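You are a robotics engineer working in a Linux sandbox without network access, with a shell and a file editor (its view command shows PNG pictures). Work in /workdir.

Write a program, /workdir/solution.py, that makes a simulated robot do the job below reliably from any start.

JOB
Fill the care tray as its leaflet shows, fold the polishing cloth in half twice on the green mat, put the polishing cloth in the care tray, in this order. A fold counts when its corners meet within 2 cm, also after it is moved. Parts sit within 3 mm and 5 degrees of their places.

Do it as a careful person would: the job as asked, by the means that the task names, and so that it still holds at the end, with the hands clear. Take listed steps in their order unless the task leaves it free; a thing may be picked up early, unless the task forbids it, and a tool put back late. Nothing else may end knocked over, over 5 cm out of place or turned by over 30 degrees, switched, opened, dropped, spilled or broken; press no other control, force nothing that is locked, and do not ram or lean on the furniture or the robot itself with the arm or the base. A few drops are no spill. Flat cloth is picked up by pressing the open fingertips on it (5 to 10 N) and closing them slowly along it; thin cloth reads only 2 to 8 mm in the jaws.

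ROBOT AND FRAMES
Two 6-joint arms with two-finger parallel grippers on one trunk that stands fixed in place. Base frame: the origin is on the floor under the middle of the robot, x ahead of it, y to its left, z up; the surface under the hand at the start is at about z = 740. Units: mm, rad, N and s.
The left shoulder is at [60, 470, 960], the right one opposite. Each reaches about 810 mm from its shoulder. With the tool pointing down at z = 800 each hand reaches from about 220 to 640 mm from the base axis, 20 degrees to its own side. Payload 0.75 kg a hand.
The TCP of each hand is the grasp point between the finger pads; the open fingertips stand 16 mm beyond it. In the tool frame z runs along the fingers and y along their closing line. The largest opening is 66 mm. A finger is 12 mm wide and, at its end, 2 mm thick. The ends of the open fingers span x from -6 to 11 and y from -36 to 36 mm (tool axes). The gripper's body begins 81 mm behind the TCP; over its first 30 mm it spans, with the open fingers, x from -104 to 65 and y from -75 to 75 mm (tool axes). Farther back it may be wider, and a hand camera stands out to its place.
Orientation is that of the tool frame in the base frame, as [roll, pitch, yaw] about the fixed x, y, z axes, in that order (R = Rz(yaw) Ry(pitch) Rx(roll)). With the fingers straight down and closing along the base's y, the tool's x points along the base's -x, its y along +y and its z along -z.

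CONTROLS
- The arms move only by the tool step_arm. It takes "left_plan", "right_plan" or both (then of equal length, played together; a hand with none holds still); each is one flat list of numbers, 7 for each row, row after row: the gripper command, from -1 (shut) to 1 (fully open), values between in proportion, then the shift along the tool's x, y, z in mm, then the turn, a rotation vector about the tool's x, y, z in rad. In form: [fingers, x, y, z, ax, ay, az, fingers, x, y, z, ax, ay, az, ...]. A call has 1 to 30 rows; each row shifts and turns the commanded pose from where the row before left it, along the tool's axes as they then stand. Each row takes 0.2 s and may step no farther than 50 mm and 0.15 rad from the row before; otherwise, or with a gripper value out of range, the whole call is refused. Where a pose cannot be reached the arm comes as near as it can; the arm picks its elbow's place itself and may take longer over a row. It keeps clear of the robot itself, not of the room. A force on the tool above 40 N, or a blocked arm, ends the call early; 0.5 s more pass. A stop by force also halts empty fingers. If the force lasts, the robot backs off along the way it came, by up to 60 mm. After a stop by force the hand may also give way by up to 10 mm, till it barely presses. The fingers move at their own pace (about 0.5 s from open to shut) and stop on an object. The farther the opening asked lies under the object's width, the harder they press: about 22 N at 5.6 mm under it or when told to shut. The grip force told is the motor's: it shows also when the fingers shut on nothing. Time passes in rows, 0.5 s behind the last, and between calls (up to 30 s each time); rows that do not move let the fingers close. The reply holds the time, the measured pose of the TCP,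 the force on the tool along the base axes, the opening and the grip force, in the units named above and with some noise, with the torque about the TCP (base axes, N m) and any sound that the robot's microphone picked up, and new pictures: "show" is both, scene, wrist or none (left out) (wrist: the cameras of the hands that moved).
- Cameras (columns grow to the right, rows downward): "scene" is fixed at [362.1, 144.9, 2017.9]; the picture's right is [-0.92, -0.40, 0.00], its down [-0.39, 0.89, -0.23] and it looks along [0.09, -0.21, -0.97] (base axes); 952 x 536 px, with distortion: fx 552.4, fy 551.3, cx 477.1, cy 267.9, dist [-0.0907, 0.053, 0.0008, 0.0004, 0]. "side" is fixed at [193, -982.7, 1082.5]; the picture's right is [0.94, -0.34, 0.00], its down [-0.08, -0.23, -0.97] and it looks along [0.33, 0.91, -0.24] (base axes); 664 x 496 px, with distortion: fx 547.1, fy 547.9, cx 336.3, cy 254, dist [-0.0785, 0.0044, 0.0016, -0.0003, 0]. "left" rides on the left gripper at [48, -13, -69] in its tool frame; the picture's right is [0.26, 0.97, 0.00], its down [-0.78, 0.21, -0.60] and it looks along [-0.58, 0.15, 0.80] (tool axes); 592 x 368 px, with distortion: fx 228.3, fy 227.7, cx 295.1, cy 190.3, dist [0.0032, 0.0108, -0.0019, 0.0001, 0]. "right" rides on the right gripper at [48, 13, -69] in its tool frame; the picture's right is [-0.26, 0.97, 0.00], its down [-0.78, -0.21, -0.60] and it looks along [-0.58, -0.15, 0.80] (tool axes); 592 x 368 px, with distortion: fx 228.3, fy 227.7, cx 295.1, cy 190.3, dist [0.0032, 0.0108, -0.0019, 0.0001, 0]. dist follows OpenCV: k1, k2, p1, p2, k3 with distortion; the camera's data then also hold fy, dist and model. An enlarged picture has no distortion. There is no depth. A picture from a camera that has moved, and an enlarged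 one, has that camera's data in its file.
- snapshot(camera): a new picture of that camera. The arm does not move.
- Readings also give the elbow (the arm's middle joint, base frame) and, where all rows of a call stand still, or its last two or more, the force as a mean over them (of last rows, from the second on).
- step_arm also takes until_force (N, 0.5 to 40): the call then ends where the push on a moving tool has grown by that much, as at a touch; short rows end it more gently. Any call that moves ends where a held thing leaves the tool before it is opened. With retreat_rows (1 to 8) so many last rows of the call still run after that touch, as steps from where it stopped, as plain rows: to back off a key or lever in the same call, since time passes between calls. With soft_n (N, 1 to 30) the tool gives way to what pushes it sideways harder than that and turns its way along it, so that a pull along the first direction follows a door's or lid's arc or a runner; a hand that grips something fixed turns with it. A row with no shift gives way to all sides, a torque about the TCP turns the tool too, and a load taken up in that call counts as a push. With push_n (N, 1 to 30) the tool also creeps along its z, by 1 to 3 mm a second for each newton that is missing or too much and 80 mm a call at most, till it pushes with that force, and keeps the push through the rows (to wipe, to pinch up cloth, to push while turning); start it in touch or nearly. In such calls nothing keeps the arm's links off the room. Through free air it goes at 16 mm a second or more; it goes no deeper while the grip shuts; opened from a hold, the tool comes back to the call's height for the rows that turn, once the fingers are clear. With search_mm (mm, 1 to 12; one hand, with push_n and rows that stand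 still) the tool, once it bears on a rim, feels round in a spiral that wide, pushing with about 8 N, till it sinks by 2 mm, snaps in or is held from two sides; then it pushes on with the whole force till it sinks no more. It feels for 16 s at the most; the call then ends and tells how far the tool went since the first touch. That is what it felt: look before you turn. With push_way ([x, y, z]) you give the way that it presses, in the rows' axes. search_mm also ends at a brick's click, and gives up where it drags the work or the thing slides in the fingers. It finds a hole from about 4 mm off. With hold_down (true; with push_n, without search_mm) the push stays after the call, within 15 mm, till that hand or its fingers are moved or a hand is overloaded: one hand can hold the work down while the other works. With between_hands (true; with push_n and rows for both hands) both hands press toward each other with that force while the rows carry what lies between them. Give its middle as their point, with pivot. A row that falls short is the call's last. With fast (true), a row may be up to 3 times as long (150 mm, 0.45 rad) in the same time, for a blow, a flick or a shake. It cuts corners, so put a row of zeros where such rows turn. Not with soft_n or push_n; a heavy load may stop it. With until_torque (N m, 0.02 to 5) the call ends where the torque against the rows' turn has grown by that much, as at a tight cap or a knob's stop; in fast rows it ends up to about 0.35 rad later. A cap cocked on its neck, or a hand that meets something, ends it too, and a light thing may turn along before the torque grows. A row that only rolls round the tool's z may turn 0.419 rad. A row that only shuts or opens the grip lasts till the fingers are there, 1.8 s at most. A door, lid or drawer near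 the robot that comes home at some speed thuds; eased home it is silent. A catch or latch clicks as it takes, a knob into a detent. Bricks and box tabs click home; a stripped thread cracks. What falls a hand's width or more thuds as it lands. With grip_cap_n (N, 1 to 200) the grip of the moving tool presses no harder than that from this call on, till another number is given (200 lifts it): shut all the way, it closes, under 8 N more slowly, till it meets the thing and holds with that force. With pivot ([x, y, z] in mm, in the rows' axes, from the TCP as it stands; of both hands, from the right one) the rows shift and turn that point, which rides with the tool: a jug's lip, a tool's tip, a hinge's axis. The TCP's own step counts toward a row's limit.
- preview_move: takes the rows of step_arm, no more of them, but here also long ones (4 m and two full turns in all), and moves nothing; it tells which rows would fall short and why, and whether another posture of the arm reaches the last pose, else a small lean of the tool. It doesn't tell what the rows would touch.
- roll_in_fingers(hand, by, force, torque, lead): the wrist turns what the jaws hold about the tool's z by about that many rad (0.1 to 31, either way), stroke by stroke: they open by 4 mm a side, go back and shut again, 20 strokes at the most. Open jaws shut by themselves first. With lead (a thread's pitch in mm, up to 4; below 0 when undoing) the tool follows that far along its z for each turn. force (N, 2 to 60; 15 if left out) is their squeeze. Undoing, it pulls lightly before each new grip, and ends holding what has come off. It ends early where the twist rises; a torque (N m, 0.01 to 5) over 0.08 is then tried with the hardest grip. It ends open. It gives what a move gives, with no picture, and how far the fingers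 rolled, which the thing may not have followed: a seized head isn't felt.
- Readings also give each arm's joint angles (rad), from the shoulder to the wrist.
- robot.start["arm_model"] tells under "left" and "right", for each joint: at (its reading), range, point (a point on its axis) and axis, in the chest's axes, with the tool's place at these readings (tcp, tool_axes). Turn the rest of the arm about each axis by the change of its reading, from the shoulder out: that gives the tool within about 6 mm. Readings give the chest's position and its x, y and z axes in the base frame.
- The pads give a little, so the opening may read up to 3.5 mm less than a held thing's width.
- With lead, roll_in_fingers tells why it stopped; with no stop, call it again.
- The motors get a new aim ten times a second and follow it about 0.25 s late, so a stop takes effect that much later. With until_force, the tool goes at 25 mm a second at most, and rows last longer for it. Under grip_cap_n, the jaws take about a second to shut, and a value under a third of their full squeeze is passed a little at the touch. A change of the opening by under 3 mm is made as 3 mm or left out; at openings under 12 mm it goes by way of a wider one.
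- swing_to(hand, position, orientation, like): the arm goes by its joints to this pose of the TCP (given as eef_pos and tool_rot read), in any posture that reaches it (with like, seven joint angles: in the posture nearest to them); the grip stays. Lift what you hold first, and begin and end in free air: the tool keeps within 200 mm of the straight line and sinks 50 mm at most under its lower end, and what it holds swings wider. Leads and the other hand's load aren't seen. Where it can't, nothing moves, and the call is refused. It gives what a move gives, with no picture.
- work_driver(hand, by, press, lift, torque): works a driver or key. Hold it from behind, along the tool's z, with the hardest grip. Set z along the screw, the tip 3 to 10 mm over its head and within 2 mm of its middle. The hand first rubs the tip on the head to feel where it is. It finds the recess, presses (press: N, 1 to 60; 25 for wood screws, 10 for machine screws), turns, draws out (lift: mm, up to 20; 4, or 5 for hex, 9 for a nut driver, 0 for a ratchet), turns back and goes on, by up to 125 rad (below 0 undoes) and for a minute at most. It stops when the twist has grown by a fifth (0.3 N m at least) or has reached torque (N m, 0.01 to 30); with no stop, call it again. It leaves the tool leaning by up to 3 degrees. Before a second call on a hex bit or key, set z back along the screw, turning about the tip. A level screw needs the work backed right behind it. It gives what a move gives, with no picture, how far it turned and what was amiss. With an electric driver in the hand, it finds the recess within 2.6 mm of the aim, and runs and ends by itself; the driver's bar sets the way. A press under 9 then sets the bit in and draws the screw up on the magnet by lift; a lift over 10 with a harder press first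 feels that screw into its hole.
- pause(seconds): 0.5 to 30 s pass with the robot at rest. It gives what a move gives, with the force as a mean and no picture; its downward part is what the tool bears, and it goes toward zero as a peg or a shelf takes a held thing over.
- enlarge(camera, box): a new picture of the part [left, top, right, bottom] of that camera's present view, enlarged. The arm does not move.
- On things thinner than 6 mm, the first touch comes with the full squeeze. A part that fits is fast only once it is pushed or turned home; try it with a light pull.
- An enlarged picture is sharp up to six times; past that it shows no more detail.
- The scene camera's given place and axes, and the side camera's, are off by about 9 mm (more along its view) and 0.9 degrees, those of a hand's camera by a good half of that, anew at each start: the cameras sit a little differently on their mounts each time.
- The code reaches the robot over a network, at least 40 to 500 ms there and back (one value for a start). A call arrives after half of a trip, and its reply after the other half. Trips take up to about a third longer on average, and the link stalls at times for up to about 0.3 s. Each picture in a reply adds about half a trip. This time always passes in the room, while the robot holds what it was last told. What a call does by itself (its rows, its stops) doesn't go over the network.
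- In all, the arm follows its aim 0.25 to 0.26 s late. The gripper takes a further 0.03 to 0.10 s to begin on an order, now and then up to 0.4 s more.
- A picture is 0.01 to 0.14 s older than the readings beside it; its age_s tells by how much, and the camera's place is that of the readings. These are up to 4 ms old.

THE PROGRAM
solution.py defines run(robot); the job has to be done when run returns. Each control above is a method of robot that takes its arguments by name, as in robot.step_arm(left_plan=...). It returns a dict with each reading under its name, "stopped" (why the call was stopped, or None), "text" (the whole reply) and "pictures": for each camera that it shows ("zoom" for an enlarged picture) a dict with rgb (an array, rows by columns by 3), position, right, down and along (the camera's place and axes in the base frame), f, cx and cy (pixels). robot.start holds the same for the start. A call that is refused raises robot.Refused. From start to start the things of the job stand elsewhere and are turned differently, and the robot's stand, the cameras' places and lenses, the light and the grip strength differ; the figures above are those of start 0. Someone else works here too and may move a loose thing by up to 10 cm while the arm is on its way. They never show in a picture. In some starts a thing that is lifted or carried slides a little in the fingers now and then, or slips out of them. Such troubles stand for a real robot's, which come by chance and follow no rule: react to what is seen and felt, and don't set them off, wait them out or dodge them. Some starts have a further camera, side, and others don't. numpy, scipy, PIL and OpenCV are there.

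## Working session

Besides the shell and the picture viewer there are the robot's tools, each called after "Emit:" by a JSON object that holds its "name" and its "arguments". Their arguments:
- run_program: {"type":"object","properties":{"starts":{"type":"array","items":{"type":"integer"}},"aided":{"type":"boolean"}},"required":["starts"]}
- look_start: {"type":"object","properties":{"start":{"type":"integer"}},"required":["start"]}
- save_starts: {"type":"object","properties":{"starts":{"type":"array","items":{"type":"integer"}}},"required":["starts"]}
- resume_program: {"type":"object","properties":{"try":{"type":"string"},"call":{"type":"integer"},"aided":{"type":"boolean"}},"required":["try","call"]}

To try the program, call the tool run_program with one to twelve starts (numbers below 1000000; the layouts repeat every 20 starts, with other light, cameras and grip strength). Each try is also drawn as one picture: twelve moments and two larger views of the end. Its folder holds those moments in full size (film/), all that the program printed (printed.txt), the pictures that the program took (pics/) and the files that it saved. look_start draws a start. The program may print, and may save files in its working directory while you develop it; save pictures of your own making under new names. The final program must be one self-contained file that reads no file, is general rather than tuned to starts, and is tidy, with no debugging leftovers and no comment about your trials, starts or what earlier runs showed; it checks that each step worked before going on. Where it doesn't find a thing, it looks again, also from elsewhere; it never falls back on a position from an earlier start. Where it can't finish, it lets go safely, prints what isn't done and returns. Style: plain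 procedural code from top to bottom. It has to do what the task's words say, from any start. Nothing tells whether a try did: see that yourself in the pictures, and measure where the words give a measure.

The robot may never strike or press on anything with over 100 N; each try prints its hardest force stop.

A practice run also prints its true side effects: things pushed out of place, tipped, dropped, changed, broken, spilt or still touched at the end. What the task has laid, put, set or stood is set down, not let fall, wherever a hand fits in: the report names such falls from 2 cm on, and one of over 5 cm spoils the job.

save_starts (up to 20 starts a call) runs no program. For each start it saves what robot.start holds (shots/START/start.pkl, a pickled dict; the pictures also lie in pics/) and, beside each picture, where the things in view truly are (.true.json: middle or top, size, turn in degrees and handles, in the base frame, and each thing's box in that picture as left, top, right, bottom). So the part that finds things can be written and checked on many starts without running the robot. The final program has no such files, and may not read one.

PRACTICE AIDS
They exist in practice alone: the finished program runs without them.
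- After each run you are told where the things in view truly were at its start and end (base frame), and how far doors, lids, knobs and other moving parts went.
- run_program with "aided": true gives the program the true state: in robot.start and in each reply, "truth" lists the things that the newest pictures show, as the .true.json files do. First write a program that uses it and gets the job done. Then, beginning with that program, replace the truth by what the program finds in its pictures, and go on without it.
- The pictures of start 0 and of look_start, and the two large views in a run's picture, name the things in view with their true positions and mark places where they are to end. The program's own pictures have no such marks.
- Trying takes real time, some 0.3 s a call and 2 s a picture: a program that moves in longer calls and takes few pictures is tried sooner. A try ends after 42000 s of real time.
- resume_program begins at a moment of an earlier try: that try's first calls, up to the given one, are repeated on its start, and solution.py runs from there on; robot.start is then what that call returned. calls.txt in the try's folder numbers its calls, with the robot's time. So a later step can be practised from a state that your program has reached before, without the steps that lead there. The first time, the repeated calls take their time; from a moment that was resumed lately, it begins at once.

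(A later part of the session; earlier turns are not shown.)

```bash
cd /workdir && ls && cmp solution.py good_103.py && wc solution.py
```

```text
__pycache__
a1.py
a2.py
a3.py
a4.py
a5.py
a6.py
a7.py
bak
build.sh
c1.py
c10.py
c11.py
c2.py
c3.py
c4.py
c5.py
c6.py
c7.py
c8.py
c9.py
cx.py
d1.py
d10.py
d11.py
d12.py
d13.py
d14.py
d15.py
d16.py
d17.py
d18.py
d19.py
d2.py
d20.py
d21.py
d22.py
d23.py
d24.py
d25.py
d26.py
d27.py
d28.py
d29.py
d3.py
d30.py
d31.py
d32.py
d33.py
d34.py
d35.py
d36.py
d37.py
d38.py
d39.py
d4.py
d40.py
d41.py
d42.py
d43.py
d44.py
d45.py
d46.py
d47.py
d48.py
d49.py
d5.py
d50.py
d51.py
d52.py
d53.py
d54.py
d55.py
d56.py
d57.py
d58.py
d59.py
d6.py
d60.py
d61.py
d62.py
d63.py
d64.py
d65.py
d66.py
d67.py
d68.py
d7.py
d70.py
d71.py
d72.py
d8.py
d9.py
dd.py
dd2.py
devhook.py
dh.py
dv.py
e1.py
e2.py
e3.py
exp_common.py
ff.py
final.py
good_103.py
last.sh
mkck.py
montage.py
nn.sh
old_drag.txt
old_s4_096.txt
old_s5_078.txt
old_s5_096.txt
old_s6_055.txt
old_s6_058.txt
old_s6_062.txt
old_s6_068.txt
old_s6_069_drape.txt
old_s6_073.txt
old_s6_078.txt
old_s6_084.txt
old_s6_085.txt
old_s6_096.txt
p1.py
p2.py
p3.py
pics
q1.py
q10.py
q11.py
q12.py
q13.py
q14.py
q15.py
q16.py
q17.py
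q18.py
q18full.py
q19.py
q19full.py
q2.py
q20.py
q20full.py
q21.py
q21full.py
q22.py
q23.py
q24.py
q3.py
q4.py
q5.py
q6.py
q7.py
q8.py
q9.py
r1.py
replay.py
rr.sh
runs
s0_head.py
s1_arm.py
s2_eye.py
s3_survey.py
s4_parts_eye.py
s5_parts.py
s6_cloth.py
s7_run.py
shots
side.sh
solution.py
ss.sh
start0
sv.sh
t1.py
t2.py
t3.py
t4.py
tt.sh
v
variant.txt
zz.sh
  1973  13362 100211 solution.py
```

```bash
cd /workdir && cat s0_head* s1_arm*
```

```text
"""Fill the care tray, fold the polishing cloth twice and lay it in the tray.

Lengths are in mm. A pose is a 4 x 4 matrix in the base frame. A hand's pose is that of its
tip frame: the tool's axes, with the origin midway between the two fingertips.
"""
import re
from types import SimpleNamespace

import cv2
import numpy as np
from scipy import ndimage
from scipy.spatial import cKDTree
from scipy.spatial.transform import Rotation

HANDS = ("left", "right")
SIDE = {"left": 1, "right": -1}
UP = np.array([0.0, 0.0, 1.0])
ANY_TURN = np.radians(np.arange(0, 360, 15))

# The robot.
TIP = np.array([3.8, 0.0, 16.0])            # the tip frame's origin, from the TCP
OPEN = 66.0
TRUNK_FRONT = 190.0                         # a wrist has to stay ahead of this
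HAND_BODY = [((-30, 30), (-75, 75), (-97, -108)), ((38, 66), (-32, 32), (-76, -100)), ((-110, -30), (-40, 40), (-112, -123))]
MOVING_JOINTS = [0, 1, 3, 4, 5, 6]
FRICTION = np.radians([0.14, 0.05, 0.42, 0.18, 0.22, 0.18])     # how far a joint trails its aim,
LOAD_FRICTION = np.radians([0.0, 0.48, 0.0, 0.0, 0.0, 0.0])     # how much more for a lever of 300 mm,
DROOP = np.radians([0.0, 0.62, 0.53, 0.4, 0.4, 0.0])            # and its sag for that lever

# The bench. Heights count from the bench top, places in the tray from the tray's middle.
BENCH_Z = 740.0
MAT_HALF, MAT_TOP, CLOTH_TOP = (175.0, 180.0), 2.0, 3.6
TRAY_HALF, TRAY_TOP, TRAY_FLOOR, TRAY_WALL = (165.0, 106.0), 30.0, 4.0, 6.0
INSERT_TOP, INSERT_END, HOLE_DEPTH = 22.0, -48.0, 16.0
BAY_MIDDLE = (56.0, 0.0)
CLEARANCE = 0.7
CLOTH_SIZE = 288.0
PINCH_INSET = 22.0                          # how far inside its side edges the flat cloth is pinched
PINCH_OPENINGS = (38.5, 41.0, 46.0)
LAYER = 0.7                                 # the thickness of a layer of cloth under a fingertip
SCOOP_DEPTHS = {2: 35.5, 4: 38.0}           # how far inside their edge so many layers are pinned for a scoop
SCOOP_OPENING = 52.0
NEAREST_CREASE = 322.0                      # the first crease lies at least that far ahead of the robot
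FIRST_FOLD = [(10, 155, 0, 0), (0, 125, 10, 0), (-60, 75, 26, 0), (-110, 30, 32, 0), (-145, 12, 32, 0), (-145, 12, 32, 4), (-150, 130, 0, -10)]

# The parts, in the leaflet's order. Round ones are stacks of (colour, from height, to height,
# lower radius, upper radius); the sticks are boxes. "hole" is the place shown on the leaflet,
# "width" what goes into that hole, and "grips" the heights at which the fingertips may hold.
PARTS = {
    "polish tin": dict(hole=(-121, 66), width=50, height=36, grips=(31,), stack=[
        ("green", 0, 26, 25, 25), ("grey", 26, 35, 25.5, 25.5), ("white", 35, 35.1, 25.5, 25.5)]),
    "wax brush": dict(hole=(-136, 4), width=24, height=82, grips=(34, 50), stack=[
        ("wood", 0, 30, 10.8, 12), ("wood", 30, 44, 12, 11), ("grey", 44, 56, 11, 11),
        ("black", 56, 76, 10, 13.3), ("black", 76, 82, 13.3, 10.5)]),
    "oil bottle": dict(hole=(-73, 20), width=32, height=88.4, grips=(42, 54), stack=[
        ("amber", 0, 3, 14.5, 16), ("amber", 3, 60, 16, 16), ("amber", 60, 72, 16, 9.5),
        ("white", 72, 87.4, 9.7, 9.7), ("white", 87.4, 88.4, 9.7, 8.7)]),
    "beech pen": dict(hole=(-69, -35), width=16, height=96, grips=(48, 74), stack=[
        ("labelled", 0, 62, 8, 8), ("beech", 62, 94.5, 8.5, 8.5), ("beech", 94.5, 96, 8.5, 7.6)]),
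    "white pen": dict(hole=(-69, -80), width=16, height=96, grips=(48, 74), stack=[
        ("labelled", 0, 62, 8, 8), ("white", 62, 94.5, 8.5, 8.5), ("white", 94.5, 96, 8.5, 7.6)]),
    "beech stick": dict(hole=(-124, -36), box=(8, 12), width=24, height=60, grips=(40, 51), colour="beech"),
    "white stick": dict(hole=(-124, -80), box=(8, 12), width=24, height=60, grips=(40, 51), colour="white"),
}
STAND = dict(box=(20, 60), height=22, colour="wood")

# Colours as (brightness, red over green, blue over green) in logs, against the mat, and their spread.
COLOURS = {
    "white": ((0.38, 0.24, 0.07), (0.2, 0.05, 0.06)), "beech": ((0.16, 0.56, -0.19), (0.26, 0.085, 0.08)),
    "amber": ((-0.25, 0.64, -0.25), (0.2, 0.11, 0.18)), "wood": ((0.1, 0.4, -0.17), (0.26, 0.045, 0.06)),
    "black": ((-0.36, 0.32, 0.05), (0.25, 0.05, 0.06)), "green": ((-0.28, -0.11, -0.05), (0.18, 0.1, 0.07)),
}

# Where the unknowns lie in the vector that the pictures refine. The first four are the mat's x, y, z and yaw.
TRAY, SCENE = slice(4, 7), slice(7, 13)
ARM = {"left": slice(13, 37), "right": slice(37, 61)}
UNKNOWNS = 61
SLACK_SPREAD = np.r_[[0.5] * 3, np.radians([0.12] * 3)]


class Stuck(Exception):
    """The job cannot go on."""


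class Setback(Exception):
    """A step did not work: lift the hands, look again and repeat it."""


# ---------------------------------------------------------------- geometry

def turn(vector):
    return cv2.Rodrigues(np.asarray(vector, float))[0]


def turn_of(matrix):
    return Rotation.from_matrix(matrix).as_rotvec()


def frame(place, axes=None):
    pose = np.eye(4)
    pose[:3, 3] = place
    if axes is not None:
        pose[:3, :3] = axes
    return pose


def carry(pose, points):
    return np.asarray(points, float) @ pose[:3, :3].T + pose[:3, 3]


def shifted(pose, shift):
    return frame(pose[:3, 3] + shift, pose[:3, :3])


def nudged(pose, twist):
    return frame(pose[:3, 3] + twist[:3], turn(twist[3:]) @ pose[:3, :3])


def difference(pose, start):
    return np.r_[pose[:3, 3] - start[:3, 3], turn_of(pose[:3, :3] @ start[:3, :3].T)]


def heading(angle):
    return np.array([np.cos(angle), np.sin(angle), 0.0])


def bearing(vector):
    return np.arctan2(vector[1], vector[0])


def wrap(angle, period=2 * np.pi):
    return (angle + period / 2) % period - period / 2


def unit(vectors):
    return vectors / (np.linalg.norm(vectors, axis=-1, keepdims=True) + 1e-12)


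def squared_up(matrix):
    u, _, v = np.linalg.svd(matrix)
    return u @ v


def hand_axes(yaw, lean=0.0, side_lean=0.0):
    """Fingers down, the camera looking toward yaw; a lean swings the fingertips that way."""
    return turn(UP * yaw) @ turn([side_lean, 0, 0]) @ turn([0, -lean, 0]) @ np.diag([-1.0, 1.0, -1.0])


# ---------------------------------------------------------------- the arms

def make_arm(start, hand):
    model = start["arm_model"][hand]
    chest = frame(start["chest position"], squared_up(np.array(start["chest axes"]).T))
    tool = chest @ frame(model["tcp"], squared_up(np.array(model["tool_axes"]).T))
    points = carry(chest, model["point"])[MOVING_JOINTS]
    return SimpleNamespace(
        at=np.array(model["at"])[MOVING_JOINTS], limits=np.array(model["range"])[MOVING_JOINTS],
        points=points, axes=unit(np.array(model["axis"])[MOVING_JOINTS] @ chest[:3, :3].T),
        tip=tool @ frame(TIP), shoulder=points[1], lead=np.zeros(6), gap=OPEN, lens=None, last_look=None,
        holds=None, held=None, load=0.0, trail=[], barred=[])


def chain(arm, joints):
    """The tip's pose at these joint angles, with each joint's point and axis."""
    pose, points, axes = np.eye(4), [], []
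    for point, axis, angle in zip(arm.points, arm.axes, joints - arm.at):
        points.append(carry(pose, point))
        axes.append(pose[:3, :3] @ axis)
        rotation = turn(axis * angle)
        pose = pose @ frame(point - rotation @ point, rotation)
    return pose @ arm.tip, np.array(points), np.array(axes)


def joint_twists(pose, points, axes):
    return np.vstack([np.cross(axes, pose[:3, 3] - points).T, axes.T])


def levers(pose, points, axes):
    """The lever of the weight about each joint, in units of 300 mm."""
    weights = np.array([points[4]] * 3 + [pose[:3, 3]] * 3)
    return (np.cross(weights - points, -UP) * axes).sum(1) / 300


def solve_joints(arm, goal, joints, true_pose=None):
    scale = np.array([1, 1, 1, 200, 200, 200.0])
    for _ in range(25):
        pose, points, axes = chain(arm, joints)
        error = difference(goal, true_pose(joints) if true_pose else pose) * scale
        if np.abs(error).max() < 0.01:
            break
        twists = joint_twists(pose, points, axes) * scale[:, None]
        step = np.linalg.solve(twists.T @ twists + 25 * np.eye(6), twists.T @ error)
        joints = joints + step * min(1, 0.4 / np.abs(step).max())
    return joints


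def read_pose(w, hand):
    axes = Rotation.from_euler("xyz", w.reading[hand + "_tool_rot"]).as_matrix()
    return frame(w.reading[hand + "_eef_pos"], axes) @ frame(TIP)


def read_joints(w, hand):
    return solve_joints(w.arms[hand], read_pose(w, hand), np.array(w.reading[hand + "_joint angles"])[MOVING_JOINTS])


def true_pose(w, hand, joints=None):
    """Where the tip really is at these readings, by the errors that the pictures have shown."""
    arm, errors = w.arms[hand], w.state[ARM[hand]]
    joints = read_joints(w, hand) if joints is None else joints
    bend = np.r_[0, errors[6:8], 0, errors[8], 0] * levers(*chain(arm, joints))
    pose = shifted(chain(arm, joints + errors[:6] + bend)[0], errors[9:12])
    return nudged(pose @ nudged(np.eye(4), errors[12:18]), errors[18:24])


def error_twists(w, hand, joints):
    """How the tip's true pose changes with each of that arm's errors."""
    pose, points, axes = chain(w.arms[hand], joints)
    twists = joint_twists(pose, points, axes)
    bends = (twists * levers(pose, points, axes))[:, [1, 2, 4]]
    return np.hstack([twists, bends, np.eye(6)[:, :3], np.kron(np.eye(2), pose[:3, :3]), np.eye(6)])


def reach_to_spare(w, hand, pose, twisted=False):
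    """How far the arm is from being stretched out at this pose; -1 if its wrist could not take it.

    The forearm may roll by more than a right angle only if `twisted` allows it."""
    arm = w.arms[hand]
    if any(np.linalg.norm(difference(pose, barred) * [1, 1, 0, 250, 250, 250]) < 60 for barred in arm.barred):
        return -1
    upper, fore, tool = np.linalg.norm(np.diff(np.vstack([arm.points[[1, 2, 4]], arm.tip[:3, 3]]), axis=0), axis=1)
    to_wrist = pose[:3, 3] - tool * pose[:3, 2] - arm.shoulder
    span, out = np.linalg.norm(to_wrist), heading(bearing(to_wrist))
    if not 190 < span < upper + fore or to_wrist @ out < 150 or to_wrist[0] + arm.shoulder[0] < TRUNK_FRONT:
        return -1
    slope = np.arcsin(to_wrist[2] / span) - np.arccos((span ** 2 + fore ** 2 - upper ** 2) / (2 * span * fore))
    forearm = out * np.cos(slope) + UP * np.sin(slope)
    hinge, bend = unit(np.cross(forearm, pose[:3, 2])), np.arccos(forearm @ pose[:3, 2])
    least_bend, least_hinge = (0.2, -0.9) if twisted else (0.3, 0)
    fits = least_bend < bend < 1.9 and hinge @ np.cross(UP, out) > least_hinge and hinge @ pose[:3, 1] > -0.88
    return upper + fore - span if fits else -1


def within_reach(w, hand, pose):
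    return reach_to_spare(w, hand, pose) > 12


def call(w, control, **arguments):
    reply = getattr(w.robot, control)(**arguments)
    if "left_eef_pos" in reply:
        w.reading = reply
    return reply


def aim_of(arm, joints, lead):
    """The TCP pose to ask for so that the soft joints come to rest at these angles."""
    return chain(arm, joints + lead - DROOP * levers(*chain(arm, joints)))[0] @ frame(-TIP)


def friction(arm, joints):
    return FRICTION + LOAD_FRICTION * np.abs(levers(*chain(arm, joints)))


def joints_for(w, hand, pose, near):
    return solve_joints(w.arms[hand], pose, near, lambda angles: true_pose(w, hand, angles))


def plan_rows(w, hand, poses, gaps, presses):
    """Rows that lead the tip through these true poses; for each, the joints' aim and their run one way.

    In free air each joint is aimed ahead by its friction. A pressing hand would only skid from that."""
    arm, joints, rows, states = w.arms[hand], read_joints(w, hand), [], []
    lead, run = arm.lead, np.zeros(6)
    aim = aim_of(arm, joints, lead)
    for pose, gap in zip(poses, gaps):
        following = joints_for(w, hand, pose, joints)
        change, band = following - joints, friction(arm, following)
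        lead = lead if presses else np.clip(lead + 3 * change, -band, band)
        run = np.where(run * change < 0, change, run + change)
        step = np.linalg.inv(aim) @ aim_of(arm, following, lead)
        shift, rotation = step[:3, 3], turn_of(step[:3, :3])
        share = min(1, 49 / (np.linalg.norm(shift) + 1e-9), 0.148 / (np.linalg.norm(rotation) + 1e-9))
        rows += [float(value) for value in (2 * gap / OPEN - 1, *(shift * share), *(rotation * share))]
        aim, joints = aim @ frame(shift * share, turn(rotation * share)), following
        states.append((joints + lead, run, float(gap)))
    return rows, states


def note_lead(w, hand, aimed, run):
    """A joint that has been running trails its aim by its friction; one that stuck, by what is read."""
    joints = read_joints(w, hand)
    band = friction(w.arms[hand], joints)
    stuck = np.clip(aimed - joints, -1.5 * band, 1.5 * band)
    w.arms[hand].lead = np.where(np.abs(run) > 0.7 * band + np.radians(0.3), np.sign(run) * band, stuck)


def check_grip(w, hand):
    arm = w.arms[hand]
    if w.reading[hand + "_finger_gap"] < 0.4 * arm.load:
        name, arm.holds, arm.load = arm.holds, None, 0.0
        if name:
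            w.parts[name] = frame([*(true_pose(w, hand) @ arm.held)[:2, 3], bench_z(w)])
        raise Setback(f"the {name or 'cloth'} slipped out of the {hand} hand")


def play(w, tracks, gaps=None, **options):
    """Move through the poses of each hand's track, one a row. Returns whether a touch ended the move.

    A call that presses begins with a few still rows, in which the push builds up."""
    count, done, presses = len(next(iter(tracks.values()))), 0, "push_n" in options
    gaps = {hand: np.broadcast_to((gaps or {}).get(hand, w.arms[hand].gap), count) for hand in tracks}
    while done < count:
        size = count - done if count - done <= 30 else min(30, (count - done + 1) // 2)
        rows = ([done] * 4 * presses + list(range(done, done + size)))[:30]
        plans = {hand: plan_rows(w, hand, [tracks[hand][k] for k in rows], gaps[hand][rows], presses) for hand in tracks}
        reply = call(w, "step_arm", show="none", **{hand + "_plan": plans[hand][0] for hand in plans}, **options)
        stopped, short = reply["stopped"], re.search(r"out of reach.*?row (\d+)", reply["text"])
        row = re.search(r"row (\d+)", stopped or "") or short
        if short: note('   !! short', len(w.robot.log), reply['text'][short.start():][:140])  # DEV
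        last = int(np.clip(int(row[1]) if row else len(rows), 1, len(rows))) - 1
        for hand, (_, states) in plans.items():
            aimed, run, w.arms[hand].gap = states[last]
            w.arms[hand].trail += tracks[hand][done:rows[last] + 1]
            note_lead(w, hand, aimed, run)
        for hand in tracks:
            check_grip(w, hand)
        if stopped and "left the tool" not in stopped and not presses:
            if "until_force" in options:
                return True
            raise Setback(stopped)
        done = rows[last] + 1
        for hand in tracks if short and done == count else ():
            if np.linalg.norm((true_pose(w, hand) - tracks[hand][-1])[:3, 3]) > 15:
                w.arms[hand].barred.append(tracks[hand][-1])
                raise Setback(f"a pose was out of the {hand} hand's reach")
    return False


def glide(w, paths, stride=30.0, gaps=None, **options):
    """Go along straight pieces through each hand's list of poses, easing in and out."""
    paths = {hand: [true_pose(w, hand)] + list(poses) for hand, poses in paths.items()}
    steps = {hand: [difference(b, a) for a, b in zip(poses, poses[1:])] for hand, poses in paths.items()}
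    lengths = np.max([[max(np.linalg.norm(step[:3]) / stride, np.linalg.norm(step[3:]) / 0.1, 1e-6) for step in own]
                      for own in steps.values()], axis=0)
    marks = np.r_[0, np.cumsum(lengths)]
    pace = np.ones(int(np.ceil(marks[-1])) + (2 if marks[-1] > 1.5 else 0))
    pace[[0, -1]] = 0.4
    along = np.cumsum(pace) / pace.sum() * marks[-1]
    pieces = np.clip(np.searchsorted(marks, along) - 1, 0, len(lengths) - 1)
    tracks = {hand: [nudged(paths[hand][k], steps[hand][k] * (s - marks[k]) / lengths[k]) for k, s in zip(pieces, along)]
              for hand in paths}
    return play(w, tracks, gaps, **options)


def set_gap(w, gaps, **options):
    """Take each hand's fingers through its list of openings, one a row, while the arms stand still."""
    plans = {hand + "_plan": [float(value) for gap in series for value in (2 * gap / OPEN - 1, 0, 0, 0, 0, 0, 0)]
             for hand, series in gaps.items()}
    if call(w, "step_arm", show="none", **plans, **options)["stopped"]:
        call(w, "step_arm", show="none", **{name: plan[-7:] * 3 for name, plan in plans.items()})
    for hand, series in gaps.items():
        w.arms[hand].gap, w.arms[hand].load = float(series[-1]), 0.0


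def park_pose(w, hand):
    return frame(w.arms[hand].shoulder + [200, 110 * SIDE[hand], 30], hand_axes(0.0))
```

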